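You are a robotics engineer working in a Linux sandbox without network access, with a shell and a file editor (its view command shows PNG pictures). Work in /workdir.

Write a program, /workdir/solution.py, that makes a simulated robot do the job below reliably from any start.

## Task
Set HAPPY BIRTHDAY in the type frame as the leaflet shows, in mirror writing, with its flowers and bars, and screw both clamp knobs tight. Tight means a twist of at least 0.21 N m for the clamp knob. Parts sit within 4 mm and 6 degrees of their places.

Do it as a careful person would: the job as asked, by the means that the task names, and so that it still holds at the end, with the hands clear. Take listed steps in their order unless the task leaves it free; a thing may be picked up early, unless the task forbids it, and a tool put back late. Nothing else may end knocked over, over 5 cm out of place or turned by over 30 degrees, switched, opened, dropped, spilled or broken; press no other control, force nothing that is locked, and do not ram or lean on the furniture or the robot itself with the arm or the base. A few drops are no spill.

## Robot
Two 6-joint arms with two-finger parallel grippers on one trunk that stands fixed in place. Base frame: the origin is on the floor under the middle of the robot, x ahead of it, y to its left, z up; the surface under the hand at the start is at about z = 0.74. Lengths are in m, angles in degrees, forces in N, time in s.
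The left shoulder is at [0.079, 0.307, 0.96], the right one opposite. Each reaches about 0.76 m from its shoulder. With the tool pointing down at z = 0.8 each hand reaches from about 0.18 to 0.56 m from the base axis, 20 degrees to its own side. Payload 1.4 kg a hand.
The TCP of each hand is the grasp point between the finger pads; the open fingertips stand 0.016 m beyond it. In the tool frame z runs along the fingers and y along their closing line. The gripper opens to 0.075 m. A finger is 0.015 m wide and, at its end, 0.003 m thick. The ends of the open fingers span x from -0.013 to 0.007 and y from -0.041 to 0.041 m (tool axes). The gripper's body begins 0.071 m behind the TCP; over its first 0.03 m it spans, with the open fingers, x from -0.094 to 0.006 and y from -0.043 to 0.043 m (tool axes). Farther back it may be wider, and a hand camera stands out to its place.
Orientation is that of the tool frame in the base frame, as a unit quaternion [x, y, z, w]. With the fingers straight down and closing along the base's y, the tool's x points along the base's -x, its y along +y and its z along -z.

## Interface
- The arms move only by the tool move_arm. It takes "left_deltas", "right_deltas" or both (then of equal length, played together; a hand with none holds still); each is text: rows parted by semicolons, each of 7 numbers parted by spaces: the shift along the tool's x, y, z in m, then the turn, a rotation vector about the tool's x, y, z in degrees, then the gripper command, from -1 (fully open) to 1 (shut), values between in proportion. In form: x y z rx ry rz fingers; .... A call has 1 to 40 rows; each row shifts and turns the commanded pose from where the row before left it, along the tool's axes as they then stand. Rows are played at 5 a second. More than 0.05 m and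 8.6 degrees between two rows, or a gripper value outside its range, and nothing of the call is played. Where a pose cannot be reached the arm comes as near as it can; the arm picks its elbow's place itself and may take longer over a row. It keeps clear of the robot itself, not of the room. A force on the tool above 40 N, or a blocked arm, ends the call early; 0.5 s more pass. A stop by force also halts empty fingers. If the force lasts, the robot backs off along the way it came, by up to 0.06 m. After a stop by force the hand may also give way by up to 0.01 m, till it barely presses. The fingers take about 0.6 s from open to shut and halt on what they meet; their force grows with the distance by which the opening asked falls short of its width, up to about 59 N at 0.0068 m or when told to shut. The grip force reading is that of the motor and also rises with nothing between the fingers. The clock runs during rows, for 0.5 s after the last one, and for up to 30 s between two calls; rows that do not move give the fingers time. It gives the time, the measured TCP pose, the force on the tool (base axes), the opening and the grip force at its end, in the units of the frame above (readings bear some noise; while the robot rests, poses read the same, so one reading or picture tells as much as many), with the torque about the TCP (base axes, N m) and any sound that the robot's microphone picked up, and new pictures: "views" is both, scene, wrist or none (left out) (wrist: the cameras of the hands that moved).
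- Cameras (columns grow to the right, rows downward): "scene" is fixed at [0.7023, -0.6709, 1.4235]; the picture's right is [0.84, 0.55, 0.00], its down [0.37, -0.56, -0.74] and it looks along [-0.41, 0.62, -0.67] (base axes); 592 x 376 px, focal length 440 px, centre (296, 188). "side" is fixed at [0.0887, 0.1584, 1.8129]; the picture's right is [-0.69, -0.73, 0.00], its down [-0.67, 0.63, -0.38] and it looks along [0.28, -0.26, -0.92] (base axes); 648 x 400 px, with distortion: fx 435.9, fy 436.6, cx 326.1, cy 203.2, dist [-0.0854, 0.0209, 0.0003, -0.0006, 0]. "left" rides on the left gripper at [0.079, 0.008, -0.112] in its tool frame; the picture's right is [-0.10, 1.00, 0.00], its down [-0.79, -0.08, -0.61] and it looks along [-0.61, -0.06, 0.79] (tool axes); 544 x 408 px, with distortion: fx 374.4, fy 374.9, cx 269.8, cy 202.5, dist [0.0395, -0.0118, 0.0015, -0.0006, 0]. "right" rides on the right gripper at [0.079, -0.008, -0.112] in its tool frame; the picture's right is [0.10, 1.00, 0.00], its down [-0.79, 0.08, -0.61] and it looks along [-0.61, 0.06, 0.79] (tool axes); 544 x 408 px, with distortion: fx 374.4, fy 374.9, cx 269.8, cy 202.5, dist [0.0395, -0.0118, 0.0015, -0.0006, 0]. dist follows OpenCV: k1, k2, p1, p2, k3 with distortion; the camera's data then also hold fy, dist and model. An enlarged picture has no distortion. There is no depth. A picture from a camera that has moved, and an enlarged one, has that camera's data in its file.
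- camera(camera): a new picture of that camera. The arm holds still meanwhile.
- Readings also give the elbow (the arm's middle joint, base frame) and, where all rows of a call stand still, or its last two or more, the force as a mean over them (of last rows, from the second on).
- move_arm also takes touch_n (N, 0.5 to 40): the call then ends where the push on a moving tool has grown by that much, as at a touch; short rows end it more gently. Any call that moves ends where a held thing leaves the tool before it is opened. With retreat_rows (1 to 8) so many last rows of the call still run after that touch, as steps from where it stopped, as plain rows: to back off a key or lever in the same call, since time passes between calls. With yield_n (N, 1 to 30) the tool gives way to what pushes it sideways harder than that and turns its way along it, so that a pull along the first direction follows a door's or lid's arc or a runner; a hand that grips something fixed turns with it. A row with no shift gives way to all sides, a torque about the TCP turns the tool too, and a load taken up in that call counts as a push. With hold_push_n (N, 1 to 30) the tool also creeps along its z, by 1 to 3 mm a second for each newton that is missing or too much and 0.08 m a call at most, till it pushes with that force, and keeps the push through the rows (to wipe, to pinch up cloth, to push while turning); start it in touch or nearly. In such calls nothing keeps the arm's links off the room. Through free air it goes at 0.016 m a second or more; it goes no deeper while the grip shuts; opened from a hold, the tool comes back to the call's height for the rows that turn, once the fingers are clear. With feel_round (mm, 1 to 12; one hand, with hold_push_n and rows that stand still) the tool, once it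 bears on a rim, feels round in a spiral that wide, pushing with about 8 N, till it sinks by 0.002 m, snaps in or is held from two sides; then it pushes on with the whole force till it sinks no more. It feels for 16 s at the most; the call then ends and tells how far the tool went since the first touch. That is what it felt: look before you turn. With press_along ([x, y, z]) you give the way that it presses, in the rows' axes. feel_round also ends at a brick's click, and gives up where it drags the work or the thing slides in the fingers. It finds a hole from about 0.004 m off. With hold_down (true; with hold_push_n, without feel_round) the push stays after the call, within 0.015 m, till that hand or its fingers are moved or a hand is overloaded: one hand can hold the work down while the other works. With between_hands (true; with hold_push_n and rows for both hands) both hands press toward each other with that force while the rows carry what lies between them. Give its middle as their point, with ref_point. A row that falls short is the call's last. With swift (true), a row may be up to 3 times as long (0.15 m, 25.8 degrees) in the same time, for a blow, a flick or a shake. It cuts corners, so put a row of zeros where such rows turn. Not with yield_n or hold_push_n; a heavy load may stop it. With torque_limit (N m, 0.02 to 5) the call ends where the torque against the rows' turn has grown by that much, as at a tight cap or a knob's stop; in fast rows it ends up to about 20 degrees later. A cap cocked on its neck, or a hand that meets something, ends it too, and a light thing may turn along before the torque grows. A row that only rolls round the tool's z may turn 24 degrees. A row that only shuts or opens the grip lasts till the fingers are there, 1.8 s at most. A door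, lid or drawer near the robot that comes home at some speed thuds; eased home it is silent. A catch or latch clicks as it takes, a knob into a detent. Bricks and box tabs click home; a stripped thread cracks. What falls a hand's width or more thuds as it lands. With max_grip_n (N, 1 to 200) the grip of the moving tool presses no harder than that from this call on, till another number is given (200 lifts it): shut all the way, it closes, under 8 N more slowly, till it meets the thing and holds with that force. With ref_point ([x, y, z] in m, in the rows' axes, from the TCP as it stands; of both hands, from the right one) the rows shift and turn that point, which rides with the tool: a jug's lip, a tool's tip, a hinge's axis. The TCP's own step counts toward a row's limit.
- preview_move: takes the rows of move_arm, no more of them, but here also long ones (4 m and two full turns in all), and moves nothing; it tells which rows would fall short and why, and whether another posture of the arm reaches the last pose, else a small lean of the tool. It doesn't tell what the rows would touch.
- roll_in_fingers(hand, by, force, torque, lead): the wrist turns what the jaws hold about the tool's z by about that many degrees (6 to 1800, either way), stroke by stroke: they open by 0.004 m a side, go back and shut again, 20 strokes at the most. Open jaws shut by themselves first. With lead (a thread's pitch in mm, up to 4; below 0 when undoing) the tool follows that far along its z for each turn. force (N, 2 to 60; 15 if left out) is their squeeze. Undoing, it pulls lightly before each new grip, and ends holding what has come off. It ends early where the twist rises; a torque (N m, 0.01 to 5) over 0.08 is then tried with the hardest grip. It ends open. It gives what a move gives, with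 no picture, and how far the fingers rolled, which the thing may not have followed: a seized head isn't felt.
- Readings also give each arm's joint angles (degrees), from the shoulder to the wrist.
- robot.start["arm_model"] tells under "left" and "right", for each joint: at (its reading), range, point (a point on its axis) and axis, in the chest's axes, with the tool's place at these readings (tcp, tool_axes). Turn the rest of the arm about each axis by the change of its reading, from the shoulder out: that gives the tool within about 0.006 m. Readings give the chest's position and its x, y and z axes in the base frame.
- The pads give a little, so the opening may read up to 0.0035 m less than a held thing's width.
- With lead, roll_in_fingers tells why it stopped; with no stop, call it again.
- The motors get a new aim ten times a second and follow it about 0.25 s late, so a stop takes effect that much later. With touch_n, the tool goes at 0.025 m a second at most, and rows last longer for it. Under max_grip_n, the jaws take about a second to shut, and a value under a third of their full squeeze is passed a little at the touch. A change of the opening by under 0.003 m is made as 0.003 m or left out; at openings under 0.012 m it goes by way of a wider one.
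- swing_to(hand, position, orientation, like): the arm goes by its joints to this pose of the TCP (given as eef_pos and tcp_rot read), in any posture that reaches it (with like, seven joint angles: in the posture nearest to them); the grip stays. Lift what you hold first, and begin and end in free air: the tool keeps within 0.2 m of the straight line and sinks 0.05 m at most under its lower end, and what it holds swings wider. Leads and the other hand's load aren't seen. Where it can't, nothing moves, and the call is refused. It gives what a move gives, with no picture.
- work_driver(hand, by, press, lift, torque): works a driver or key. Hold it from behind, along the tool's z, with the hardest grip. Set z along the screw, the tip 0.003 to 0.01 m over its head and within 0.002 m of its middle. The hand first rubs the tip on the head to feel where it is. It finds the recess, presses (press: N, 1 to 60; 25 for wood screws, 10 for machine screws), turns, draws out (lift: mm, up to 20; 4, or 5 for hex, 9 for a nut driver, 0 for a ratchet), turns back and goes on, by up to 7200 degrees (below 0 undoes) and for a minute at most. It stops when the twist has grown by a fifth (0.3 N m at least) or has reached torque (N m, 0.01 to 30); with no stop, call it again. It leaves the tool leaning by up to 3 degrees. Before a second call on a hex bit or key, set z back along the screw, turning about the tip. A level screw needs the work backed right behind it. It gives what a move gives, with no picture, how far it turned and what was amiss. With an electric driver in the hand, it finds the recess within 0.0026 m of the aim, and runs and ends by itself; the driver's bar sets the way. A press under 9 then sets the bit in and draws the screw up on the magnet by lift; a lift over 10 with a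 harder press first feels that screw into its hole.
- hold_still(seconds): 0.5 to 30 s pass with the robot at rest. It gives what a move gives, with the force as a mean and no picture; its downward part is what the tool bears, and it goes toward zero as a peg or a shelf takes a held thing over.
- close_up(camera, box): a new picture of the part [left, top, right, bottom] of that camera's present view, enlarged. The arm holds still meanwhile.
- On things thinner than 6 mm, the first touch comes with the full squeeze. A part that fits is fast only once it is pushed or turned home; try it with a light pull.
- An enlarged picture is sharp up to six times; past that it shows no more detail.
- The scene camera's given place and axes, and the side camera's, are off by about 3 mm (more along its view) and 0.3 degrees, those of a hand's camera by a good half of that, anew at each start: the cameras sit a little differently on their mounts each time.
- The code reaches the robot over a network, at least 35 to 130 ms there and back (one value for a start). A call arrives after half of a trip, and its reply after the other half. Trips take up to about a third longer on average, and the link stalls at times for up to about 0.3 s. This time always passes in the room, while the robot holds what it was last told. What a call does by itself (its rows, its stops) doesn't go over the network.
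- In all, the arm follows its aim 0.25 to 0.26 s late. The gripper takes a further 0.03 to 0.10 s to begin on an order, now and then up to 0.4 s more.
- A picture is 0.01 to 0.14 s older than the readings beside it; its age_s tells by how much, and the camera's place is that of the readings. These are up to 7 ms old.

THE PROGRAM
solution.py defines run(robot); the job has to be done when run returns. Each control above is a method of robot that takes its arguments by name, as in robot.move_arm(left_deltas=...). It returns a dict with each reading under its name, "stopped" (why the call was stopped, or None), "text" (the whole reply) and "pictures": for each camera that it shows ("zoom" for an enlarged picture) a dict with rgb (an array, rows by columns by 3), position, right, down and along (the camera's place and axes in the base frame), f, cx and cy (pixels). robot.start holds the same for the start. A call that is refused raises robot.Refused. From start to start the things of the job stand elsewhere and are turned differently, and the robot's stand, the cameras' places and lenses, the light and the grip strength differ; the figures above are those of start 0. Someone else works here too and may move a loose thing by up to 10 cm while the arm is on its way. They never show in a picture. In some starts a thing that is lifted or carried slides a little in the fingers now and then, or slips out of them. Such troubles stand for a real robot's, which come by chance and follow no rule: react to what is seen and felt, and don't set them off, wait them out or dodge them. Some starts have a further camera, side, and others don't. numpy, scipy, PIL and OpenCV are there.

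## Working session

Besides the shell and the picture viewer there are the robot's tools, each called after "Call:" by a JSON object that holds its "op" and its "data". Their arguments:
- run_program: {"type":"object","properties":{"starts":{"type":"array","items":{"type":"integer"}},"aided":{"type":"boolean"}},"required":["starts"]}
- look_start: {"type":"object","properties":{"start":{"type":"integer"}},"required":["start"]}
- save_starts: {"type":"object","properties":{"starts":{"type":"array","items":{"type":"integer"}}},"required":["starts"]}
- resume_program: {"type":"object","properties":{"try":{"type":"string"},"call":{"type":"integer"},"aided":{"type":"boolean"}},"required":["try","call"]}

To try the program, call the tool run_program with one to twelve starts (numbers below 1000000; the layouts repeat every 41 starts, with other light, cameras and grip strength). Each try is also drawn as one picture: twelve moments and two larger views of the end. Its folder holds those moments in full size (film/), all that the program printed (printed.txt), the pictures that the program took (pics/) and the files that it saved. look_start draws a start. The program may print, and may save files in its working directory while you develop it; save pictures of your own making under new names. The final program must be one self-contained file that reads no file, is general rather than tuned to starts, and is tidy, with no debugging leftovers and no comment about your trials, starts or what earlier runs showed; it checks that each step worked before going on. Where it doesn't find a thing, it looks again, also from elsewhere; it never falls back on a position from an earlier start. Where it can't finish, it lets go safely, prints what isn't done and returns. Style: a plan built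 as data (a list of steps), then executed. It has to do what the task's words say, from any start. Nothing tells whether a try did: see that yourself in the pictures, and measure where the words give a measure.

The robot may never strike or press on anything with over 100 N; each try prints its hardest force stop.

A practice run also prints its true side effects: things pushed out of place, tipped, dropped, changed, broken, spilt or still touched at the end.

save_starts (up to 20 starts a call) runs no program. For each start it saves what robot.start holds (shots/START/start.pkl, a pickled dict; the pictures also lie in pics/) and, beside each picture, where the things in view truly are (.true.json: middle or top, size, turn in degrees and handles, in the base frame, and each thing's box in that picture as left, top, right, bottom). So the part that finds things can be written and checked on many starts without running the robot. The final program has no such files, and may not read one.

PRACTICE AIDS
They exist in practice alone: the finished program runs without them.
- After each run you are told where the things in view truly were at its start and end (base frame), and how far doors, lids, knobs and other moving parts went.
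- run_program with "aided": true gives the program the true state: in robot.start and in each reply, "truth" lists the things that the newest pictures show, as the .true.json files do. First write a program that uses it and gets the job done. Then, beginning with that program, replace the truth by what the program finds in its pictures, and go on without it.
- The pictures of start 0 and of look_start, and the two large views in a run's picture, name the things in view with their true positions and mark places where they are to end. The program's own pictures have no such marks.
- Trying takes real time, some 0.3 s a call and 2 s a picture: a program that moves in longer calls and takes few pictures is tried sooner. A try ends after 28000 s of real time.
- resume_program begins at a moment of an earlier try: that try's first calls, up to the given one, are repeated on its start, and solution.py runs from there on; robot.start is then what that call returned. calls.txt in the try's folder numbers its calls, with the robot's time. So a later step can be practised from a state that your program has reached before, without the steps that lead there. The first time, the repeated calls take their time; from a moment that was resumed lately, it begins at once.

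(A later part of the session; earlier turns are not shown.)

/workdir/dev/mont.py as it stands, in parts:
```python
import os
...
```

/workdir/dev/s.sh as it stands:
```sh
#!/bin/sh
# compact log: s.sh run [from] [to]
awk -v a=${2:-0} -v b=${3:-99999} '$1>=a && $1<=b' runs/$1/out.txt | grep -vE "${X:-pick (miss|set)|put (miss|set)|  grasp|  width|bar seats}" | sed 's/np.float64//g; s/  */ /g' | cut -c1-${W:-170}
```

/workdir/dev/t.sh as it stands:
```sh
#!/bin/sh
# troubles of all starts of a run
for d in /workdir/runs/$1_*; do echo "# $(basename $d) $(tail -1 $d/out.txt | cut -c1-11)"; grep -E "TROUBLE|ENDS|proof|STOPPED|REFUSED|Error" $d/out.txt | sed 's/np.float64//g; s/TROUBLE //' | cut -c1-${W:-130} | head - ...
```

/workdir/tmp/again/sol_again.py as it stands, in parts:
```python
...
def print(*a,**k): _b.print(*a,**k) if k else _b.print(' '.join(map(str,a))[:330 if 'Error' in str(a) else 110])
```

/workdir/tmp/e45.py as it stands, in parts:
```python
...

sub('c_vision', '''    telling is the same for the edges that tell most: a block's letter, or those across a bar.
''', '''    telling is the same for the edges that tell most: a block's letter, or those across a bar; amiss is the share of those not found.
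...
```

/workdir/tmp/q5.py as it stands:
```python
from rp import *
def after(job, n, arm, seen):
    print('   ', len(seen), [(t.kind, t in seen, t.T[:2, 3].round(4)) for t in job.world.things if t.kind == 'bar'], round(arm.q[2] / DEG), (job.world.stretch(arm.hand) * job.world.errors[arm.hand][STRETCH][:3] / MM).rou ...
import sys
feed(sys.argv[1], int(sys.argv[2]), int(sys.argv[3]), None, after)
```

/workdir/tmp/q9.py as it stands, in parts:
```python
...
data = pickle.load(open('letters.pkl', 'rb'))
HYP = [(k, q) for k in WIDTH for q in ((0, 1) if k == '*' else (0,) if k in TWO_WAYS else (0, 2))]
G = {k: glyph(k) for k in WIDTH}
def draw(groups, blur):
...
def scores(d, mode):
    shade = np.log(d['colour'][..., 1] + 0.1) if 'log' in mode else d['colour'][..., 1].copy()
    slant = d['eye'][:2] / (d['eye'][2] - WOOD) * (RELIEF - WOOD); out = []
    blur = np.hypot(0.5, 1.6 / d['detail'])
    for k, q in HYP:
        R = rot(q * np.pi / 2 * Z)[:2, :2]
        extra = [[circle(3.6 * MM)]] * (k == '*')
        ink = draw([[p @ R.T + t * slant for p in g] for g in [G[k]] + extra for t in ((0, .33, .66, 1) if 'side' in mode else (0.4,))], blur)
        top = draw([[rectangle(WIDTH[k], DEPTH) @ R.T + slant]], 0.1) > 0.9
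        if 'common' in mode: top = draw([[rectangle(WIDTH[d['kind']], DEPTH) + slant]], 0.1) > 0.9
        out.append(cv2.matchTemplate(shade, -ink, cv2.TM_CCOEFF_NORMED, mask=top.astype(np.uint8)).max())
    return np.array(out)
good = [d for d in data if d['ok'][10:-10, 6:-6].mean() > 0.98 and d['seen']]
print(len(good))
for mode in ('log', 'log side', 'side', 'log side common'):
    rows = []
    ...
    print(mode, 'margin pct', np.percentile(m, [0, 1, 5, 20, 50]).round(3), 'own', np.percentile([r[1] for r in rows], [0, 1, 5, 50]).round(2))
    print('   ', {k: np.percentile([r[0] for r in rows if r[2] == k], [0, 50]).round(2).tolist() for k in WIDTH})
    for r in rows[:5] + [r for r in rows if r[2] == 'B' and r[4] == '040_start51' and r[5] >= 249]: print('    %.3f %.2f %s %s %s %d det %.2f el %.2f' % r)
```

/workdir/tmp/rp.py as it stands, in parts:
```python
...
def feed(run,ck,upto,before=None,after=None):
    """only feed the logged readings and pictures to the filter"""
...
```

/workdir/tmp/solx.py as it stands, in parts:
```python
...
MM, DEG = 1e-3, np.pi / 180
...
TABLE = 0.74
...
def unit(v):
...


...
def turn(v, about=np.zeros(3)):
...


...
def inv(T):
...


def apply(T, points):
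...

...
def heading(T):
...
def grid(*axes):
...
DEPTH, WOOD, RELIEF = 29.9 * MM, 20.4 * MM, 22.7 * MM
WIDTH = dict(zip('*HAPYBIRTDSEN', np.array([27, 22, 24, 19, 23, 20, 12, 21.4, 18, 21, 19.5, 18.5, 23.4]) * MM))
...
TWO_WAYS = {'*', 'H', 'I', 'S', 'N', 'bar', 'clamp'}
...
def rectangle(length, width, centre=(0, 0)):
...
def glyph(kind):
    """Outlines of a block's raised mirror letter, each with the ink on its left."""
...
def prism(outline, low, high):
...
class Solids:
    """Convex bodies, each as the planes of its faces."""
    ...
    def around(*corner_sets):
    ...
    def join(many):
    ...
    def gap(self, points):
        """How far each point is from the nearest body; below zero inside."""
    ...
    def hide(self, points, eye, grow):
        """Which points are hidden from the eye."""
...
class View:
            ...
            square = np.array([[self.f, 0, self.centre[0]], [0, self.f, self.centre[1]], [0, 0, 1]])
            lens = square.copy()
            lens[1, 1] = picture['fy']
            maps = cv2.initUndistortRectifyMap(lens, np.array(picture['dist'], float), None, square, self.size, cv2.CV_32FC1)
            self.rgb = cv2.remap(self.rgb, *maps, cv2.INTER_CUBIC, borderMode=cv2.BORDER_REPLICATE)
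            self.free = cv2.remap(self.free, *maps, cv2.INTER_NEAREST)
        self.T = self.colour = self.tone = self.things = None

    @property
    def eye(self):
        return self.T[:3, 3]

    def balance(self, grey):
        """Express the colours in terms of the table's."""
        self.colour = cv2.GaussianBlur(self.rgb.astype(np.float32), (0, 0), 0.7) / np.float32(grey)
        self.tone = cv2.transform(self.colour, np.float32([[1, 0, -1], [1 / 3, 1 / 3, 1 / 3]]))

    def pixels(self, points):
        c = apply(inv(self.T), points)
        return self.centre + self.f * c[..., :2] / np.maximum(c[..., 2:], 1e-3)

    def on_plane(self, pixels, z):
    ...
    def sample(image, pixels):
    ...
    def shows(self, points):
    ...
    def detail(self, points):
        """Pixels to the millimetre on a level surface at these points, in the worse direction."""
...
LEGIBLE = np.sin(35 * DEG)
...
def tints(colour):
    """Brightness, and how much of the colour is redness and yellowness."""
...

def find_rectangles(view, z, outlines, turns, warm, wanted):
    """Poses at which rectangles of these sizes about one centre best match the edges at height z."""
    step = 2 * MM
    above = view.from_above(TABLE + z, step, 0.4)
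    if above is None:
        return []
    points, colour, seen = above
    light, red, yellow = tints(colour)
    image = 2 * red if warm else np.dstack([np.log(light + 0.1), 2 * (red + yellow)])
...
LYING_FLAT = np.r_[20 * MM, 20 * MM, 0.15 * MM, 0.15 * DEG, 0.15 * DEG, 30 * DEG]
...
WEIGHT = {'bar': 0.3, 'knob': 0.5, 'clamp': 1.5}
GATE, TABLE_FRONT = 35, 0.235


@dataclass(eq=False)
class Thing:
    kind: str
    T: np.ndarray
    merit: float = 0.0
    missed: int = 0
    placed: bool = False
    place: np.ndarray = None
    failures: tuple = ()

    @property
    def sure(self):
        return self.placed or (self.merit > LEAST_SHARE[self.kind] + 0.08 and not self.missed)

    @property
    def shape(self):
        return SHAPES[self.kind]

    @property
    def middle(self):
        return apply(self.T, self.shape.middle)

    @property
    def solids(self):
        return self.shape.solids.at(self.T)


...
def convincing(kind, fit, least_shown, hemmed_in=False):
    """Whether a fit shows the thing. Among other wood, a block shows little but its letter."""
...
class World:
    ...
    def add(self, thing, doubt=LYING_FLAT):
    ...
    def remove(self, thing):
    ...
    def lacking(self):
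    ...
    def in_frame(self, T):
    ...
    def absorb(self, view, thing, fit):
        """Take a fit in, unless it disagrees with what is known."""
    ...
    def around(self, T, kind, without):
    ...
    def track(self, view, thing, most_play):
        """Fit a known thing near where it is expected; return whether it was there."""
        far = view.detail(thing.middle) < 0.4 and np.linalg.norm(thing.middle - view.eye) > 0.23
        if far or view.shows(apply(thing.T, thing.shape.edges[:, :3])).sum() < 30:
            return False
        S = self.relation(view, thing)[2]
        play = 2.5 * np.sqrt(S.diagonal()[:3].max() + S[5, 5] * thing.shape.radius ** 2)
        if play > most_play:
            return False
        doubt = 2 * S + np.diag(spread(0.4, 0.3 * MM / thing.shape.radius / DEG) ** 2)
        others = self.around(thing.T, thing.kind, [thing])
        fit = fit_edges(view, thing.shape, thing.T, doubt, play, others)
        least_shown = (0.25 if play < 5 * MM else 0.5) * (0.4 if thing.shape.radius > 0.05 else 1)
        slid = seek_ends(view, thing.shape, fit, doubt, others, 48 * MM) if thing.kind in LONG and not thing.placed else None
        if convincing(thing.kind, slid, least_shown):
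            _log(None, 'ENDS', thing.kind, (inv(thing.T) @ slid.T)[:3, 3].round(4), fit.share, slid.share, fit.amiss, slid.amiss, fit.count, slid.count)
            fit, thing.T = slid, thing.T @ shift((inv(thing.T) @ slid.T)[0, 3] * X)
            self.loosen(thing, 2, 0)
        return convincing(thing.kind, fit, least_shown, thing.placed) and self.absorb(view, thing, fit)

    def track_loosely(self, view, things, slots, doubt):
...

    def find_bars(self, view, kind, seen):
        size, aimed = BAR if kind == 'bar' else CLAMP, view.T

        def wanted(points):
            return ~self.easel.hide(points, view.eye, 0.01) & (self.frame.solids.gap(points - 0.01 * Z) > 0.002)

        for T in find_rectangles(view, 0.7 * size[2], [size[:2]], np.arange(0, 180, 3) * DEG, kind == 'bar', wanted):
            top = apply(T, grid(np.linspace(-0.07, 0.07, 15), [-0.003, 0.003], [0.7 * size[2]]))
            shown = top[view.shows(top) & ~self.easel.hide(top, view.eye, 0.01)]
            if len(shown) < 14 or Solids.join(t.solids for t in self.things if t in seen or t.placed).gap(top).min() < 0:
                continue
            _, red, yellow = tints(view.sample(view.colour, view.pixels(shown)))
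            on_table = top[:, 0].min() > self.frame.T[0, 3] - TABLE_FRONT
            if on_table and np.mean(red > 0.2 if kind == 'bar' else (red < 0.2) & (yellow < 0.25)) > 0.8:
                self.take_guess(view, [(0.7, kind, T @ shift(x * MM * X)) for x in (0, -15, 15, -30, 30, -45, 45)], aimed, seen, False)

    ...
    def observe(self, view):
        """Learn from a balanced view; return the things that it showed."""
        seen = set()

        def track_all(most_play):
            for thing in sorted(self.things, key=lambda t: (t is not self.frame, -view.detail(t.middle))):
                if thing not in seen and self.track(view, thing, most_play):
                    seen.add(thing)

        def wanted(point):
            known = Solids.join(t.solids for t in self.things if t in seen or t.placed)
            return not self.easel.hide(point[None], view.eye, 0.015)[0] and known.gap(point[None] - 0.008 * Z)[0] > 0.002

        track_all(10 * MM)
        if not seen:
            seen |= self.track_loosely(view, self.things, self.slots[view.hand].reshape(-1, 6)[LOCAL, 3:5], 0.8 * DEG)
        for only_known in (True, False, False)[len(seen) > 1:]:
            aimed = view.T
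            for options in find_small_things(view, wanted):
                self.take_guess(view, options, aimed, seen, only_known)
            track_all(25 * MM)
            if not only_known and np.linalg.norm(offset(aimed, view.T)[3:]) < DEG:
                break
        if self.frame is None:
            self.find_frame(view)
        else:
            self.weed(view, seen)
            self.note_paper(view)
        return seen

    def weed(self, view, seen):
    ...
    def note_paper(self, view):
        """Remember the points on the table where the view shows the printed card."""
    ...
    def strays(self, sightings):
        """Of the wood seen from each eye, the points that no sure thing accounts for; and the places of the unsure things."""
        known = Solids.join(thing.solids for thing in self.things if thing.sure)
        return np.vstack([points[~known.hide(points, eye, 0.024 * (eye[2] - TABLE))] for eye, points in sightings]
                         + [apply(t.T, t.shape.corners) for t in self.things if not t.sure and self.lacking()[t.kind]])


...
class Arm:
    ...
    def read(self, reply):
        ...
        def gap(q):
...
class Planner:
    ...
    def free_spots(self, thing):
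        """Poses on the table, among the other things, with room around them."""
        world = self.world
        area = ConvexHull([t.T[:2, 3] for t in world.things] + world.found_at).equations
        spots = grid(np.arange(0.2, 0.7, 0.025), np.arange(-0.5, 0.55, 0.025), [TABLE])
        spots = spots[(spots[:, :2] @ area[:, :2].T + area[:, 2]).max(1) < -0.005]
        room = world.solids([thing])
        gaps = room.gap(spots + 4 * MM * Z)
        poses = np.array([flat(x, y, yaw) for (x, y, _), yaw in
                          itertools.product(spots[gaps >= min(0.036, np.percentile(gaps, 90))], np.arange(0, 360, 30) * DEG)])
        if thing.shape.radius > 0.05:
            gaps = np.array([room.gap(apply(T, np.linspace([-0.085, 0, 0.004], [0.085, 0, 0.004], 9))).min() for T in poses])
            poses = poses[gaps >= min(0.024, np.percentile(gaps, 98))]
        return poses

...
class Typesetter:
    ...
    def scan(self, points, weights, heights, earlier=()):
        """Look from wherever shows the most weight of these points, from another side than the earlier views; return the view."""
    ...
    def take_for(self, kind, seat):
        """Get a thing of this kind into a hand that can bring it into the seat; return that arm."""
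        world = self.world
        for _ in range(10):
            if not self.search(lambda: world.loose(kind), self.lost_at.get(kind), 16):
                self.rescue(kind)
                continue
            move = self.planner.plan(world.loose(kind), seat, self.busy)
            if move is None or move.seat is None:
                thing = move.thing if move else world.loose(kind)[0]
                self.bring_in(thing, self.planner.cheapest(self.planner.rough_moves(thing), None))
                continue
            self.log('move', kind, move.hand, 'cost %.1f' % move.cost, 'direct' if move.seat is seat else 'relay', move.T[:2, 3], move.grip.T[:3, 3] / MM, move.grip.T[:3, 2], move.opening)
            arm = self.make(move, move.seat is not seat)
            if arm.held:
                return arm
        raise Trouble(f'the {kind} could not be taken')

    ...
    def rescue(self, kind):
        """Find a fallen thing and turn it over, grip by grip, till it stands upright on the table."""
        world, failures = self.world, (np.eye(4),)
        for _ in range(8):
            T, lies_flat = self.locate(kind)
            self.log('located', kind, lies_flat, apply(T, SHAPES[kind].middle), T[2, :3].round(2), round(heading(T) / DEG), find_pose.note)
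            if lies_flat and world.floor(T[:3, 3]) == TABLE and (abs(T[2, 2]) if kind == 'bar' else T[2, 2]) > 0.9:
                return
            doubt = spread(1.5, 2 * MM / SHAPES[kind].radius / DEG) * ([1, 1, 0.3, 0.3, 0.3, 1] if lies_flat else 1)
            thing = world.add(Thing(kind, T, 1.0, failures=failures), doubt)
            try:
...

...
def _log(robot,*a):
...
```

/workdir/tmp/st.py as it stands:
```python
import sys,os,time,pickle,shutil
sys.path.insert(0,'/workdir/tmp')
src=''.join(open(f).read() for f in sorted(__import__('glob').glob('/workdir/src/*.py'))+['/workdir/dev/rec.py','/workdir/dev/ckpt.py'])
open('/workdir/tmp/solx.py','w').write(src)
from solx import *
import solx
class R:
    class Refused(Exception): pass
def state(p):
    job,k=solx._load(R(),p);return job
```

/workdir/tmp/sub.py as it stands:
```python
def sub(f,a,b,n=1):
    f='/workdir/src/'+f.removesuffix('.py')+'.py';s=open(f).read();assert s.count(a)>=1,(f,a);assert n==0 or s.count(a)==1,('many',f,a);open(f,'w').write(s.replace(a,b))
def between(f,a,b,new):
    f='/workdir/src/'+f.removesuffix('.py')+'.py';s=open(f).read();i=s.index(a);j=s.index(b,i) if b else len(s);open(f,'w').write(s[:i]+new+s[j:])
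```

```bash
cd /workdir/tmp; python - <<'EOF'
s = open('q9.py').read()
s = s.replace("    slant = d['eye']", """    light, red, yellow = tints(d['colour'])
    if 'yel' in mode: shade = shade + (10 if 'yel10' in mode else 4) * np.clip(yellow, -0.02, 0.17)
    if 'clip' in mode:
        lo, hi = np.percentile(shade[16:-16, 12:-12], [15, 95]); shade = np.clip(shade, lo + 0.1 * (hi - lo), lo + 0.6 * (hi - lo)).astype(np.float32)
    if 'hp' in mode: shade = shade - 0.7 * cv2.GaussianBlur(shade, (0, 0), 5)
    slant = d['eye']""")
s = s.replace("        top = draw([[rectangle(WIDTH[k], DEPTH) @", "        if 'hp' in mode: ink = ink - 0.7 * cv2.GaussianBlur(ink, (0, 0), 5)\n        top = draw([[rectangle(WIDTH[k], DEPTH) @")
s = s.replace("for k in WIDTH for q in", "for k in 'BHNDSER' for q in").replace("and d['seen']]", "and d['seen'] and d['kind'] in 'BHND']").replace("for k in WIDTH})", "for k in 'BHND'})")
s = s.replace("('log', 'log side', 'side', 'log side common')", "('log side', 'log side yel', 'log side yel10', 'log side clip', 'log side yel clip', 'log side hp', 'log side clip hp')").replace("rows[:5] + [r for r in rows if r[2] == 'B' and r[4] == '040_start51' and r[5] >= 249]", "rows[:2]")
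open('q10.py', 'w').write(s)
EOF
time python q10.py
```

```text
174
log side margin pct [-0.035 -0.013  0.024  0.063  0.099] own [0.74 0.82 0.86 0.94]
    {'B': [-0.04, 0.06], 'H': [0.02, 0.11], 'N': [0.02, 0.09], 'D': [0.02, 0.14]}
    -0.035 0.93 B ('B', 2) 040_start58 25 det 0.55 el 0.67
    -0.023 0.86 B ('S', 0) 040_start58 165 det 1.20 el 0.74
log side yel margin pct [-0.023 -0.022  0.025  0.072  0.101] own [0.9  0.9  0.91 0.94]
    {'B': [-0.02, 0.05], 'H': [0.05, 0.11], 'N': [0.06, 0.09], 'D': [0.07, 0.15]}
    -0.023 0.90 B ('B', 2) 040_start58 25 det 0.55 el 0.67
    -0.022 0.91 B ('S', 0) 040_start58 165 det 1.20 el 0.74
log side yel10 margin pct [-0.025 -0.022  0.019  0.069  0.101] own [0.81 0.84 0.85 0.91]
    {'B': [-0.03, 0.04], 'H': [0.05, 0.11], 'N': [0.03, 0.08], 'D': [0.04, 0.15]}
    -0.025 0.85 B ('E', 2) 040_start44 37 det 0.66 el 0.71
    -0.022 0.85 B ('B', 2) 031_start19 331 det 1.44 el 0.69
log side clip margin pct [-0.046 -0.031  0.028  0.066  0.115] own [0.84 0.85 0.88 0.94]
    {'B': [-0.05, 0.06], 'H': [0.0, 0.13], 'N': [0.02, 0.09], 'D': [0.03, 0.17]}
    -0.046 0.87 B ('S', 0) 040_start58 25 det 0.55 el 0.67
    -0.032 0.92 B ('S', 0) 040_start44 37 det 0.66 el 0.71
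log side yel clip margin pct [-0.066 -0.051  0.01   0.062  0.107] own [0.82 0.82 0.83 0.89]
    {'B': [-0.07, 0.05], 'H': [0.06, 0.13], 'N': [0.05, 0.08], 'D': [0.07, 0.13]}
    -0.066 0.83 B ('S', 0) 040_start44 37 det 0.66 el 0.71
    -0.056 0.84 B ('S', 0) 040_start58 165 det 1.20 el 0.74
log side hp margin pct [-0.073  0.014  0.088  0.118  0.163] own [0.71 0.77 0.83 0.93]
    {'B': [-0.07, 0.12], 'H': [0.09, 0.19], 'N': [0.03, 0.14], 'D': [0.09, 0.18]}
    -0.073 0.84 B ('B', 2) 040_start58 25 det 0.55 el 0.67
    -0.017 0.89 B ('S', 0) 040_start44 37 det 0.66 el 0.71
log side clip hp margin pct [-0.108 -0.033  0.067  0.111  0.17 ] own [0.71 0.75 0.81 0.88]
    {'B': [-0.11, 0.11], 'H': [0.06, 0.22], 'N': [0.01, 0.12], 'D': [0.08, 0.21]}
    -0.108 0.71 B ('S', 0) 040_start58 25 det 0.55 el 0.67
    -0.084 0.80 B ('S', 0) 040_start44 37 det 0.66 el 0.71
real	0m33.669s
user	0m32.114s
sys	0m0.164s
```

```bash
cd /workdir/tmp; cat > e47.py <<'EOF'
from sub import *
sub('c_vision', '''def find_rectangles(''', '''def read_letter(view, T):
    """How well each letter, as it stands and turned round, matches the top of a block at T; the relief's sides count as ink."""
    cell, reach, slack = 0.5 * MM, 36, 4

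    def draw(layers):
        fine = np.zeros((4 * reach + 2,) * 2, np.float32)
        for loops in layers:
            cv2.fillPoly(fine, [np.rint(8 * (p[:, ::-1] / cell + reach) + 2).astype(np.int32) for p in loops], 1, shift=2)
        return cv2.resize(fine, None, fx=0.5, fy=0.5, interpolation=cv2.INTER_AREA)

    def sharpened(image):
        return image - 0.7 * cv2.GaussianBlur(image, (0, 0), 5)

    line = np.arange(-reach - slack, reach + slack + 1) * cell
    colour = view.sample(view.colour, view.pixels(apply(T, grid(line, line, [RELIEF])))).reshape(len(line), -1, 3)
    shade = sharpened(np.log(colour[..., 1] + 0.1) + 2 * np.clip(tints(colour)[2], -0.02, 0.17))
    eye = apply(inv(T), view.eye)
    slant, blur, scores = eye[:2] * (RELIEF - WOOD) / (eye[2] - WOOD), np.hypot(0.5, 1.6 / view.detail(T[:3, 3])), {}
    for kind, way in [(kind, way) for kind in WIDTH for way in (1, -1)[:2 - (kind in TWO_WAYS)]]:
        ink = draw([[way * loop + share * slant for loop in glyph(kind)] for share in np.linspace(0, 1, 4)])
        top = draw([[rectangle(WIDTH[kind], DEPTH, slant)]]) > 0.9
        pattern = -sharpened(cv2.GaussianBlur(ink, (0, 0), blur))
        scores[kind, way] = cv2.matchTemplate(shade, pattern, cv2.TM_CCOEFF_NORMED, mask=top.astype(np.uint8)).max()
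    return scores


def find_rectangles(''')
sub('d_world', '''GATE, TABLE_FRONT = 35, 0.235


@dataclass(eq=False)
class Thing:
''', '''GATE, TABLE_FRONT, SAFE_LEAD = 35, 0.235, 0.15


@dataclass(eq=False)
class Thing:
    """merit tells how well it has been seen, and lead by how much, over all views, a block's letter has beaten other readings."""
''')
sub('d_world', '''    merit: float = 0.0
''', '''    merit: float = 0.0
    lead: float = 0.0
''')
sub('d_world', '''    @property
    def shape(self):''', '''    @property
    def unread(self):
        return self.kind in WIDTH and self.lead < SAFE_LEAD and not self.placed

    @property
    def shape(self):''')
sub('d_world', '''    def find_bars(self''', '''    def read(self, view, thing):
        """Read a block's letter again if the view is good; return the block, or a new one in its stead if it was misread."""
        top = apply(thing.T, prism(rectangle(WIDTH[thing.kind], DEPTH), WOOD, RELIEF))
        if (view.detail(thing.middle) < 0.75 or unit(view.eye - thing.middle)[2] < LEGIBLE or not view.shows(np.linspace(top, top[::-1], 5)).all()
                or self.around(thing.T, thing.kind, [thing]).hide(top, view.eye, 0).any()):
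            return thing
        scores = read_letter(view, thing.T)
        thing.lead += scores.pop((thing.kind, 1)) - max(scores.values())
        if thing.lead > -0.02:
            return thing
        kind, way = max(scores, key=scores.get)
        _log(None, 'REREAD', thing.kind, kind, way, thing.lead, thing.T[:2, 3])
        self.remove(thing)
        return self.add(Thing(kind, thing.T @ turn(np.arccos(way) * Z), thing.merit, -thing.lead), LYING_FLAT * [0.1, 0.1, 1, 1, 1, 0.1])

    def find_bars(self''')
sub('d_world', '''            self.note_paper(view)
        return seen
''', '''            self.note_paper(view)
        return {self.read(view, thing) if thing.unread else thing for thing in seen if thing in self.things}
''')
sub('d_world', '''for t in self.things if not t.sure and self.lacking()[t.kind]])''', '''for t in self.things if t.unread or (not t.sure and self.lacking()[t.kind])])''')
sub('g_job', '''        world = self.world
        for _ in range(10):
''', '''        world, second_looks = self.world, 0
        for _ in range(14):
''')
sub('g_job', '''            self.log('move', kind,''', '''            if move.seat is seat and move.thing.unread and second_looks < 4:
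                second_looks += 1
                self.log('second look', kind, move.thing.lead)
                self.scan(move.thing.middle[None], np.ones(1), (0.17, 0.27), [self.arms[self.busy].view][:second_looks - 1])
                continue
            self.log('move', kind,''')
sub('g_job', "Thing(kind, T, 1.0, failures=failures)", "Thing(kind, T, 1.0, SAFE_LEAD, failures=failures)")
EOF
python e47.py; sed -i 's/TROUBLE|ENDS/TROUBLE|REREAD|ENDS/' ../dev/t.sh; cat > q11.py <<'EOF'
from rp import *
import sys, io, contextlib, glob
for run in ('040_start51', '040_start58', '040_start44', '040_start49'):
    cks = [int(p[-8:-4]) for p in sorted(glob.glob('/workdir/runs/' + run + '/s*.pkl'))]
    t = time.time()
    with contextlib.redirect_stdout(io.StringIO()): job = feed(run, cks[1], cks[2])
    print(run, round(time.time() - t), [(t.kind, round(float(t.lead), 2)) for t in job.world.things if t.kind in WIDTH])
def after(job, n, arm, seen): print([(t.kind, t in seen, round(heading(t.T) / DEG), t.lead) for t in job.world.things if t.kind == 'B'])
feed('040_start51', 242, 252, None, after)
feed('040_start51', 425, 431, None, after)
EOF
python q11.py; cat again/out.txt | grep REREAD
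```

```text
040_start51 7 [('P', 0.31), ('H', 0.2), ('S', 0.0), ('I', 0.0), ('T', 0.21), ('N', 0.0), ('*', 0.0), ('*', 0.0), ('Y', 0.0), ('R', 0.0), ('A', 0.25), ('B', 0.23), ('E', 0.17), ('A', 0.18), ('Y', 0.14), ('H', 0.16), ('D', 0.2), ('P', 0.39)]
040_start58 13 [('S', 0.31), ('R', 0.16), ('P', 0.29), ('Y', 0.19), ('*', 0.4), ('P', 0.28), ('H', 0.2), ('A', 0.29), ('N', 0.14), ('B', 0.0), ('H', 0.18), ('T', 0.0), ('A', 0.3), ('*', 0.35), ('E', 0.29), ('Y', 0.17), ('I', 0.23), ('D', 0.2)]
040_start44 7 [('S', 0.0), ('R', 0.17), ('B', 0.0), ('T', 0.0), ('H', 0.0), ('A', 0.16), ('N', 0.13), ('E', 0.15), ('A', 0.1), ('Y', 0.12), ('H', 0.19), ('*', 0.37), ('*', 0.3), ('P', 0.0), ('D', 0.18), ('I', 0.22), ('Y', 0.25), ('P', 0.32)]
040_start49 9 [('P', 0.3), ('N', 0.15), ('Y', 0.18), ('B', 0.27), ('E', 0.22), ('A', 0.0), ('*', 0.52), ('R', 0.24), ('T', 0.18), ('I', 0.24), ('A', 0.32), ('S', 0.32), ('H', 0.22), ('P', 0.3), ('Y', 0.18), ('H', 0.2), ('*', 0.51), ('D', 0.0)]
call 247
[('B', False, 118, 0.0)]
call 249
[('B', True, 119, np.float32(0.10335547))]
call 430
[('B', True, 118, np.float32(0.091097236))]
   0     0 REREAD B B -1 -0.10335547 [0.501 0.398]
   0     0 REREAD B B -1 -0.091097236 [0.5   0.397]
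```

```bash
cd /workdir; python - <<'EOF'
import sys; sys.path.insert(0,'/workdir/tmp')
from st import *
import glob
for p in sorted(glob.glob('/workdir/runs/040_start49/s*.pkl'))[13:]:
    j=state(p)
    print(p[-8:], [(j.world.in_frame(t.T)[:2,3]/MM).round(1) for t in j.world.things if t.kind=='I' and t.placed], end=';')
EOF
echo; X='pick (miss|set)|put (miss|set)|  width|bar seats' W=200 sh dev/s.sh 040_start51 690 800; W=190 sh dev/s.sh 040_start51 39 100
```

```text
0275.pkl [];0296.pkl [array([ -6.3, -54.2])];0321.pkl [array([ -6.5, -50.5])];0343.pkl [array([ -6.5, -46.4])];0365.pkl [array([ -6.6, -46.5])];0391.pkl [array([ -6.6, -46.4])];0413.pkl [array([ -6.6, -46.4])];0436.pkl [array([ -6.6, -46.4])];0458.pkl [array([ -6.6, -46.5])];0482.pkl [array([ -6.6, -46.5])];0574.pkl [array([ -6.6, -46.5])];0601.pkl [array([ -6.6, -46.5])];0693.pkl [array([ -6.6, -46.5])];0722.pkl [array([ -6.8, -55.7])];
 701 1252 grasp [(array([ 0.2, 0.1, -0.1, 0. , -0. , -0. ]), 0.59), (array([ 0.9, 0. , -1.2, -0. , -0.8, 0. ]), 0.58)]
 702 1255 STOPPED move_arm stopped in row 7 (right hand): the held thing left the tool; the commanded pose is now the measured one
 702 1255 TROUBLE start knob 1 on its stud the knob slipped from the fingers 
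 706 1260 locate knob [ 0.462 -0.122 0.756] 0.59 [0.95]
 708 1267 locate knob [ 0.462 -0.122 0.756] 0.77 [0.95 0.97]
 710 1276 locate knob [ 0.468 -0.122 0.756] 0.81 [0.94 0.95 0.9 ]
 712 1279 locate knob [ 0.462 -0.122 0.749] 0.78 [0.94 0.95 0.91 0.78]
 712 1279 located knob True [ 0.464 -0.123 0.751] [-0. -0. -1.] -63 ([((1.23), True, [0.0, 0.0, -1.0]), ((1.23), True, [-0.0, -0.0, -1.0]), ((1.23), True, [-0.0, -0.0, -1.0])], 718)
 712 1279 righting ((29.9), 'right', 1.6400000000000001, array([ 0.42, 0.48, -0.77]), array([ 0., -1., -0.]), array([-0. , -0.98, -0.21]))
 720 1296 grasp [(array([ 0.5, 0. , 0.1, 0. , -0. , -0. ]), 0.39), (array([ 2.3, -0.1, -3.2, -0. , -1.1, 0. ]), 0.59)]
 720 1296 lay down knob 26.4 [ 0.444 -0.115] [ 0. -1. -0.] [-0. -0.98 -0.21]
 722 1301 grasp [(array([ 0.4, -0. , -0. , -0. , -0. , 0. ]), 0.35), (array([ 1.8, -0.1, -2.4, -0. , -1.2, 0. ]), 0.52)]
 724 1304 grasp [(array([ 0.4, 0. , -0. , 0. , -0. , -0. ]), 0.35), (array([ 2. , -0. , -2.7, -0. , -1.2, 0. ]), 0.48)]
 725 1306 put down [ 0.4 0.5 0.7 -0. -0. -0.1]
 729 1311 lies True [-1.6 4.2 -0. 0. 0. 0.8]
 731 1314 locate knob [ 0.45 -0.122 0.756] 0.66 [0.92]
 733 1320 locate knob [ 0.45 -0.122 0.749] 0.76 [0.92 0.71]
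 735 1324 locate knob [ 0.45 -0.122 0.749] 0.84 [0.92 0.71 0.92]
 737 1328 locate knob [ 0.45 -0.122 0.749] 0.88 [0.92 0.71 0.92 0.95]
 737 1328 located knob True [ 0.449 -0.12 0.754] [-0. 1. -0.] 31 ([((1.17), True, [-0.0, 1.0, -0.0]), ((1.17), True, [-0.0, 1.0, -0.0]), ((1.17), True, [0.0, -1.0, -0.0]), ((1.17), True, [0.0, -1.0, -
 737 1328 righting ((2.7), 'right', 0.6400000000000001, array([-0.33, 0.55, -0.77]), array([-0., 0., 1.]), array([-0. , 0.21, 0.98]))
 744 1345 grasp [(array([ 0.1, -0.1, 0.1, -0. , 0. , -0. ]), 0.9), (array([ 0.2, -0.1, 0.2, -0. , 0.7, -0. ]), 0.9)]
 744 1345 lay down knob 1.5 [ 0.425 -0.1 ] [-0. 0. 1.] [-0. 0.21 0.98]
 746 1349 grasp [(array([ 0.1, 0. , 0.2, -0. , 0. , -0. ]), 0.76), (array([-1.1, -0.1, 2.1, 0. , -1.1, 0. ]), 0.77)]
 748 1352 grasp [(array([0.2, 0.2, 0.3, 0. , 0. , 0. ]), 0.67), (array([-1.2, -0. , 2.3, -0. , -1. , -0. ]), 0.71)]
 750 1356 put down [ 0.8 0.5 0.1 0.2 -0.3 0.2]
 754 1360 lies True [ 0.5 2.8 0. -0. 0. -4.3]
 756 1364 locate knob [ 0.426 -0.098 0.756] 0.7 [0.98]
 761 1379 locate knob [ 0.426 -0.098 0.756] 0.91 [0.98 0.98]
 763 1383 locate knob [ 0.426 -0.098 0.749] 0.97 [0.98 0.98 0.96]
 766 1395 locate knob [ 0.426 -0.098 0.749] 0.95 [0.98 0.98 0.96 0.85]
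 766 1395 located knob True [ 0.426 -0.097 0.751] [-0. 0. 1.] 80 ([((1.19), True, [-0.0, 0.0, 1.0]), ((1.19), True, [0.0, -0.0, 1.0]), ((1.19), True, [-0.0, 0.0, 1.0])], 781)
 766 1395 move knob right cost 11.7 direct [ 0.691 -0.357] [-9.194 2.464 26.899] [ 0.621 -0.166 -0.766] 0.043
 773 1408 grasp [(array([-0.5, 0. , -0.3, -0. , 0. , 0. ]), 0.68), (array([ 0.9, -0. , -2.3, 0. , 0.4, -0. ]), 0.51)]
 775 1413 grasp [(array([-0.4, 0. , -0.2, 0. , 0. , -0. ]), 0.68), (array([ 0.2, 0. , -1.3, 0. , 0.1, -0. ]), 0.62)]
 777 1415 grasp [(array([-0.4, 0. , -0.3, 0. , 0. , -0. ]), 0.68), (array([ 0.4, 0. , -1.6, 0.1, 0.1, -0.1]), 0.57)]
 781 1420 grasp [(array([-0.4, 0. , -0.2, 0. , 0. , -0. ]), 0.62), (array([ 0.7, -0.1, -1.9, -0. , 0.2, -0. ]), 0.51)]
 782 1422 put down [-2.4 -0.9 8.7 -0.1 0.6 -0.1]
 782 1422 knob pressed [120. -32.] [-57.628 -50.888 31.67 ]
 784 1430 knob pulled [-43.363 -41.748 28.952] [-1.041 -0.554 7.243] [0.2, -0.2, -3.0]
 787 1438 grasp [(array([-0.4, 0.1, -0.2, 0. , 0. , -0. ]), 0.65), (array([ 0.6, 0.1, -1.8, 0.1, 0.2, -0.1]), 0.54)]
 789 1440 grasp [(array([-0.4, 0.1, -0.3, 0. , 0. , -0. ]), 0.65), (array([ 0.8, 0.1, -2. , 0.1, 0.2, -0.1]), 0.51)]
 794 1446 grasp [(array([-0.4, 0.1, -0.2, 0. , 0. , -0. ]), 0.62), (array([ 0.6, 0.1, -1.7, 0.1, 0.2, -0.1]), 0.54)]
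 797 1451 put down [ 0.2 0.8 4.7 0.1 -0.3 0.1]
 797 1451 knob pressed [120. -36.] [-55.003 -49.238 27.736]
 799 1459 knob pulled [-54.978 -49.872 26.732] [-0.097 0.096 1.081] [-0.3, -1.4, -6.9]
 39 101 == fetch the parts behind the frame
 39 101 bring in R [ 0.733 -0.016] None ((-15.4), 'right', array([ 0.736, -0.017, 0.771]), array([-0.039, -0.014, 0. ]), array([ 0.89 , 0.044, -0.454]), array([-0.165, 0.959, -0.231]))
 45 118 stroke from [-0.6 -1.3 0.1 -0.1 0.3 -0.1]
 46 122 stroked [ 6.3 -0.5 0.4 1. -1.6 -0.7]
 49 125 bring in R [ 0.697 -0.025] ((16.2), 'right', array([ 0.777, 0.013, -0.63 ]), 8.1) ((-4.2), 'right', array([ 0.701, -0.018, 0.771]), array([-0.007, -0.041, 0. ]), array([ 0.517, 0.695
 52 136 stroke from [ 0. -0.3 -0.4 -0.1 0.3 -0.2]
 53 140 stroked [ 4. 1.5 -3.3 0.4 -1.7 0.2]
 57 143 scan {'R': 1} 11
 59 147 bring in R [ 0.685 -0.046] ((9.3), 'right', array([ 0.704, 0.141, -0.696]), 3.8) ((-0.4), 'right', array([ 0.687, -0.04 , 0.771]), array([-0. , -0.042, 0. ]), array([ 0.417, 0.788, -
 62 154 stroke from [ 0.9 0.2 0.6 -0.1 0.2 0. ]
 63 158 stroked [ 3.7 0.9 -3.6 0.4 -1.3 0.2]
 67 161 scan {'R': 1} 11
 69 165 bring in R [ 0.686 -0.058] ((9.7), 'right', array([ 0.705, 0.143, -0.695]), 5.1) ((-0.1), 'right', array([ 0.688, -0.051, 0.77 ]), array([-0. , -0.042, 0. ]), array([ 0.43 , 0.78 , -
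 73 173 stroke from [-0.2 -0.3 0.7 0. 0.3 -0.2]
 74 177 stroked [ 5.1 1. -2.2 0.3 -1.7 -0.1]
 78 180 scan {'R': 1} 9
 80 188 bring in R [ 0.686 -0.073] ((8.1), 'right', array([ 0.716, 0.07 , -0.695]), 5.1) ((1.2), 'right', array([ 0.69 , -0.068, 0.769]), array([-0. , -0.042, 0. ]), array([ 0.588, 0.699, -0
 84 201 stroke from [-0.6 -0.3 0. -0.7 -0.3 -1.4]
 85 205 stroked [ 2.8 0.5 -5. 0.5 -1.6 -0.2]
 89 208 scan {'R': 1} 11
 91 212 bring in R [ 0.686 -0.085] ((9.6), 'right', array([ 0.582, 0.448, -0.679]), 3.5) ((2.7), 'right', array([ 0.689, -0.077, 0.77 ]), array([-0. , -0.028, 0. ]), array([ 0.432, 0.719, -0
 94 219 stroke from [-0.1 0.9 -0.5 -0. 0.1 0. ]
 95 222 stroked [ 4.6 4.3 1.3 0.8 -2.1 0.5]
 98 226 bring in R [ 0.686 -0.102] ((7.0), 'right', array([ 0.746, 0.177, -0.642]), 3.3) None
```

```bash
cd /workdir/tmp; cat > e48.py <<'EOF'
from sub import *
sub('d_world', '''        return convincing(thing.kind, fit, least_shown, thing.placed) and self.absorb(view, thing, fit)
''', '''        return convincing(thing.kind, fit, least_shown, thing.placed) and not self.jammed(thing, fit.T) and self.absorb(view, thing, fit)

    def jammed(self, thing, T):
        """Whether a block in the frame would, at T, reach well into another."""
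        blocks = [t for t in self.things if t.placed and t.kind in WIDTH]
        core = apply(T, prism(rectangle(WIDTH.get(thing.kind, 0) - 6 * MM, DEPTH - 6 * MM), WOOD / 3, WOOD / 2))
        return thing in blocks and Solids.join(t.solids for t in blocks if t is not thing).gap(core).min() < 0
''')
between('d_world', '''        known = Solids.join(thing.solids for thing in self.things if thing.sure)
        return np.vstack([points[~known''', None, '''        known, lacking = Solids.join(thing.solids for thing in self.things if thing.sure), self.lacking()
        unsure = [t for t in self.things if (lacking[t.kind] and not t.sure) or (t.unread and WIDTH.keys() & lacking)]
        return np.vstack([points[~known.hide(points, eye, 0.024 * (eye[2] - TABLE))] for eye, points in sightings]
                         + [apply(t.T, t.shape.corners) for t in unsure])

''')
EOF
python e48.py; cd ..; for s in 45 58 53 44; do echo "# $s"; grep -E "bring in|lay down|scan \{'.': 1\}|TROUBLE|not where" runs/040_start$s/out.txt | sed 's/np.float64//g; s/array//g; s/  */ /g' | cut -c1-200 | head -24; done
```

```text
# 45
 42 109 bring in Y [ 0.697 -0.016] ((10.1), 'right', ([ 0.728, 0.238, -0.643]), (4.7)) ((-12.8), 'right', ([ 0.7 , -0.013, 0.77 ]), ([-0.032, -0.027, 0. ]), ([ 0.718, 0.485, -0.5 ]), ([ 0.56 , -0.829,
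 52 126 bring in Y [ 0.682 -0.028] ((5.6), 'right', ([ 0.742, 0.191, -0.642]), 2.0) ((-8.2), 'right', ([ 0.686, -0.021, 0.77 ]), ([-0.014, -0.039, 0. ]), ([ 0.498, 0.675, -0.545]), ([ 0.694, -0.687, -
 59 139 bring in Y [ 0.671 -0.048] ((3.4), 'right', ([ 0.712, 0.106, -0.694]), 1.3) None
 69 155 lay down Y 0.8 [ 0.575 -0.225] [0. 0. 1.] [0. 0. 1.]
 78 167 bring in R [0.698 0.063] ((8.0), 'left', ([ 0.752, -0.146, -0.643]), 4.0) ((-13.6), 'left', ([0.702, 0.06 , 0.77 ]), ([-0.039, 0.014, 0. ]), ([ 0.835, -0.311, -0.454]), ([ 0.227, 0.946, -0.231
 86 187 bring in R [0.664 0.074] ((5.1), 'left', ([ 0.397, -0.656, -0.642]), 2.0) ((-14.1), 'left', ([0.67 , 0.071, 0.769]), ([-0.039, 0.014, 0. ]), ([ 0.758, -0.283, -0.588]), ([ 0.35 , 0.937, -0. ])
 95 202 bring in bar [0.674 0.19 ] ((13.7), 'left', ([ 0.471, -0.005, -0.882]), 7.2) ((-6.0), 'left', ([0.677, 0.184, 0.766]), ([-0.017, 0.03 , 0. ]), ([ 0.537, -0.644, -0.545]), ([ 0.297, 0.748, -0.5
 102 216 bring in bar [0.659 0.215] ((13.8), 'left', ([ 0.472, -0.016, -0.881]), 7.6) ((0.8), 'left', ([0.663, 0.21 , 0.765]), ([-0.006, 0.034, 0. ]), ([ 0.541, -0.602, -0.588]), ([ 0.248, 0.782, -0.5
 109 229 bring in bar [0.655 0.247] ((9.7), 'left', ([ 0.346, -0.015, -0.938]), 4.5) None
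 121 246 lay down bar 0.8 [0.475 0.25 ] [ 0. -0. 1.] [ 0. -0. 1.]
 130 263 bring in bar [0.625 0.196] ((7.6), 'left', ([ 0.341, -0.029, -0.94 ]), 2.8) ((-9.4), 'left', ([0.63 , 0.188, 0.766]), ([-0.021, 0.036, 0. ]), ([ 0.458, -0.555, -0.695]), ([ 0.233, 0.829, -0.5
 140 288 bring in bar [0.597 0.233] ((3.4), 'left', ([ 0.173, -0.018, -0.985]), 1.4) None
 148 301 lay down bar 0.8 [0.425 0.325] [ 0. -0. 1.] [ 0. -0. 1.]
 157 316 bring in knob [ 0.765 -0.34 ] None ((-15.1), 'right', ([ 0.767, -0.342, 0.773]), ([-0.041, 0.007, 0. ]), ([ 0.839, -0.36 , -0.407]), ([ 0.284, 0.929, -0.236]))
 166 336 bring in knob [ 0.724 -0.333] ((3.0), 'right', ([ 0.767, -0. , -0.642]), 1.6) None
 174 347 lay down knob 0.5 [ 0.6 -0.325] [-0. 0. 1.] [-0. 0. 1.]
# 58
 44 122 bring in knob [ 0.783 -0.227] None ((-18.5), 'right', ([ 0.786, -0.224, 0.773]), ([-0.039, -0.014, 0. ]), ([ 0.802, 0.387, -0.454]), ([ 0.314, -0.921, -0.231]))
 55 143 bring in knob [ 0.748 -0.237] ((6.6), 'right', ([ 0.757, 0.179, -0.628]), 2.6) ((-17.4), 'right', ([ 0.752, -0.238, 0.773]), ([-0.041, -0.007, 0. ]), ([ 0.91 , 0.083, -0.407]), ([-0.193, 0.952
 68 172 TROUBLE lay spacing bar 1 the bar is not where it was 
# 53
 35 83 bring in A [0.725 0.292] ((4.1), 'left', ([ 0.717, -0.269, -0.643]), 2.0) None
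 44 100 lay down A 1.9 [0.55 0.325] [-0. 0. 1.] [-0. 0.21 0.98]
 58 117 scan {'A': 1} 16
 60 121 scan {'A': 1} 22
 62 124 scan {'A': 1} 22
 64 128 scan {'A': 1} 22
 448 703 scan {'A': 1} 17
 452 709 scan {'A': 1} 17
 454 712 scan {'A': 1} 17
 456 716 scan {'A': 1} 17
 458 720 scan {'A': 1} 21
 461 731 scan {'A': 1} 22
 463 734 scan {'A': 1} 23
 465 739 scan {'A': 1} 23
 467 745 scan {'A': 1} 24
 469 750 scan {'A': 1} 24
 472 762 scan {'A': 1} 24
 474 767 scan {'A': 1} 24
 476 770 scan {'A': 1} 24
 479 782 scan {'A': 1} 24
 481 788 scan {'A': 1} 24
 484 796 scan {'A': 1} 24
 542 935 lay down A 25.3 [0.516 0.295] [-1. 0. -0.] [-1. 0. -0.]
 566 984 lay down A 1.5 [0.525 0.35 ] [0. 0. 1.] [0.21 0. 0.98]
# 44
 35 86 scan {'*': 1} 11
```

```bash
cd /workdir; X='zzz' W=170 sh dev/s.sh 040_start53 35 58; python dev/mont.py 3 0.5 $(ls runs/040_start53/o00[345]*.jpg | awk -F'o0' '$2+0>=38 && $2+0<=58')
```

```text
 35 83 == fetch the parts behind the frame
 35 83 bring in A [0.725 0.292] ((4.1), 'left', array([ 0.717, -0.269, -0.643]), 2.0) None
 41 96 pick miss True [-0.2 1. 0.5 0.1 0.1 -0. ]
 41 96 pick set [-0.2 1. 0.5 0.1 0.1 -0. ]
 42 98 width 0.0233 0.0256 51.6
 44 100 grasp [(array([ 0. , -0.2, 0. , 0. , -0. , -0. ]), 0.63), (array([ 1. , -0.3, 0.9, 0.1, 4.6, -0.2]), 0.95)]
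 44 100 lay down A 1.9 [0.55 0.325] [-0. 0. 1.] [-0. 0.21 0.98]
 46 103 grasp [(array([ 0.1, -0.1, -0. , 0. , 0.2, -0. ]), 0.95), (array([ 0.2, -0.1, -0.3, 0.1, 0.4, -0.1]), 0.95)]
 48 106 grasp [(array([ 0.2, -0. , 0.1, -0. , 0. , -0. ]), 0.95), (array([ 0.2, -0. , 0.1, -0. , 0. , -0. ]), 0.95)]
 48 106 put miss [-0.6 -0.2 2.3 -0.3 0. 0.1]
 52 111 put set [ 0.2 -0.3 2.5 0.1 -0. 0.2]
 53 113 put down [ 2.3 -2.7 13.2 -1.5 -1. -0.1]
 57 117 lies False [-0. -0. -0. 0. 0. 0.]
 58 117 scan {'A': 1} 16
```

View /workdir/tmp/a.png

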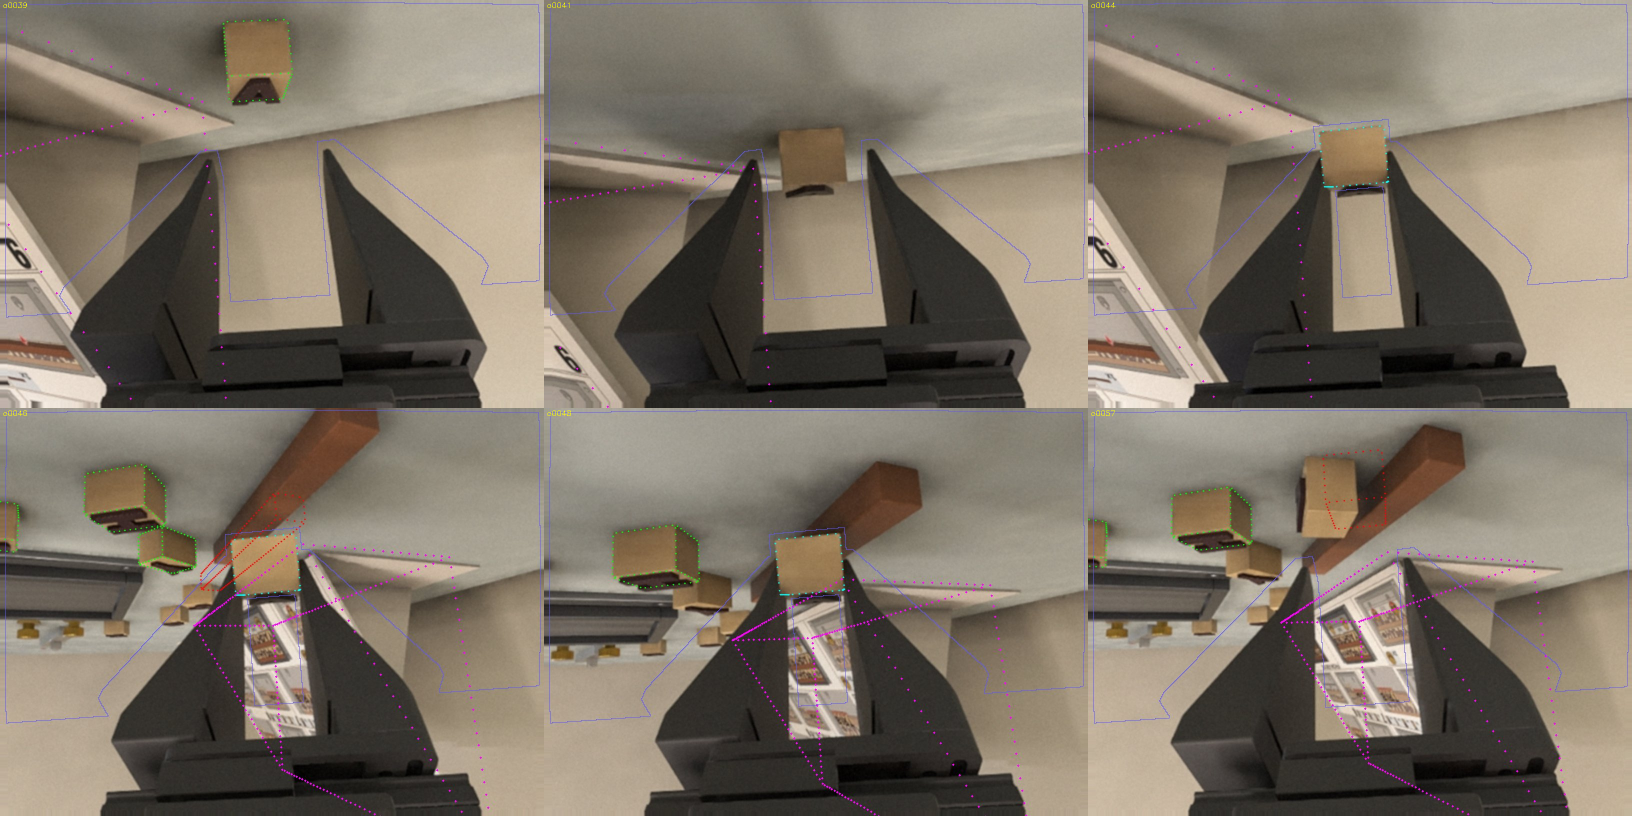

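```bash
cd /workdir/tmp; ls ../runs/040_start53/s*.pkl | head -4 | tr '\n' ' '; python q5.py 040_start53 $(ls ../runs/040_start53/s*.pkl | sed -n 2p | sed 's/.*s0*//; s/.pkl//') 35 | grep -v "^call" | cut -c1-150; ls ../runs/040_start53/o00[0-3]*.jpg | xargs -n1 basename | tr '\n' ' '; python - <<'EOF'
from st import *
for c in (35,):
    j=state('/workdir/runs/040_start53/s%04d.pkl'%c); print([(t.T[:2,3].round(3),round(heading(t.T)/DEG),t.merit) for t in j.world.things if t.kind=='bar'])
EOF
```

```text
../runs/040_start53/s0000.pkl ../runs/040_start53/s0010.pkl ../runs/040_start53/s0035.pkl ../runs/040_start53/s0066.pkl     4 [('bar', True, array([0.269, 0.169]))] 102 [0. 0. 0.]
    6 [('bar', False, array([0.269, 0.169]))] 49 [ 0.  0. -0.]
    5 [('bar', False, array([0.268, 0.169]))] 74 [ 0. -0. -0.]
    2 [('bar', False, array([0.268, 0.169]))] 111 [ 0. -0. -0.]
    7 [('bar', False, array([0.268, 0.168]))] 88 [ 0. -0. -0.]
    6 [('bar', False, array([0.269, 0.169]))] 83 [ 0. -0. -0.]
    6 [('bar', False, array([0.269, 0.169]))] 66 [ 0. -0. -0.]
    7 [('bar', False, array([0.268, 0.169])), ('bar', True, array([0.581, 0.207]))] 59 [ 0. -0. -0.]
    4 [('bar', False, array([0.268, 0.169])), ('bar', False, array([0.58 , 0.208]))] 85 [-0. -0. -0.]
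    3 [('bar', False, array([0.267, 0.169])), ('bar', False, array([0.579, 0.208]))] 64 [-0. -0. -0.]
    6 [('bar', False, array([0.267, 0.169])), ('bar', False, array([0.579, 0.208]))] 66 [-0. -0. -0.]
o0006.jpg o0008.jpg o0010.jpg o0015.jpg o0017.jpg o0019.jpg o0021.jpg o0023.jpg o0025.jpg o0027.jpg o0029.jpg o0031.jpg o0033.jpg o0035.jpg o0039.jpg [(array([0.267, 0.169]), 81, np.float64(0.9)), (array([0.579, 0.208]), 91, np.float64(0.8932255871910303))]
```

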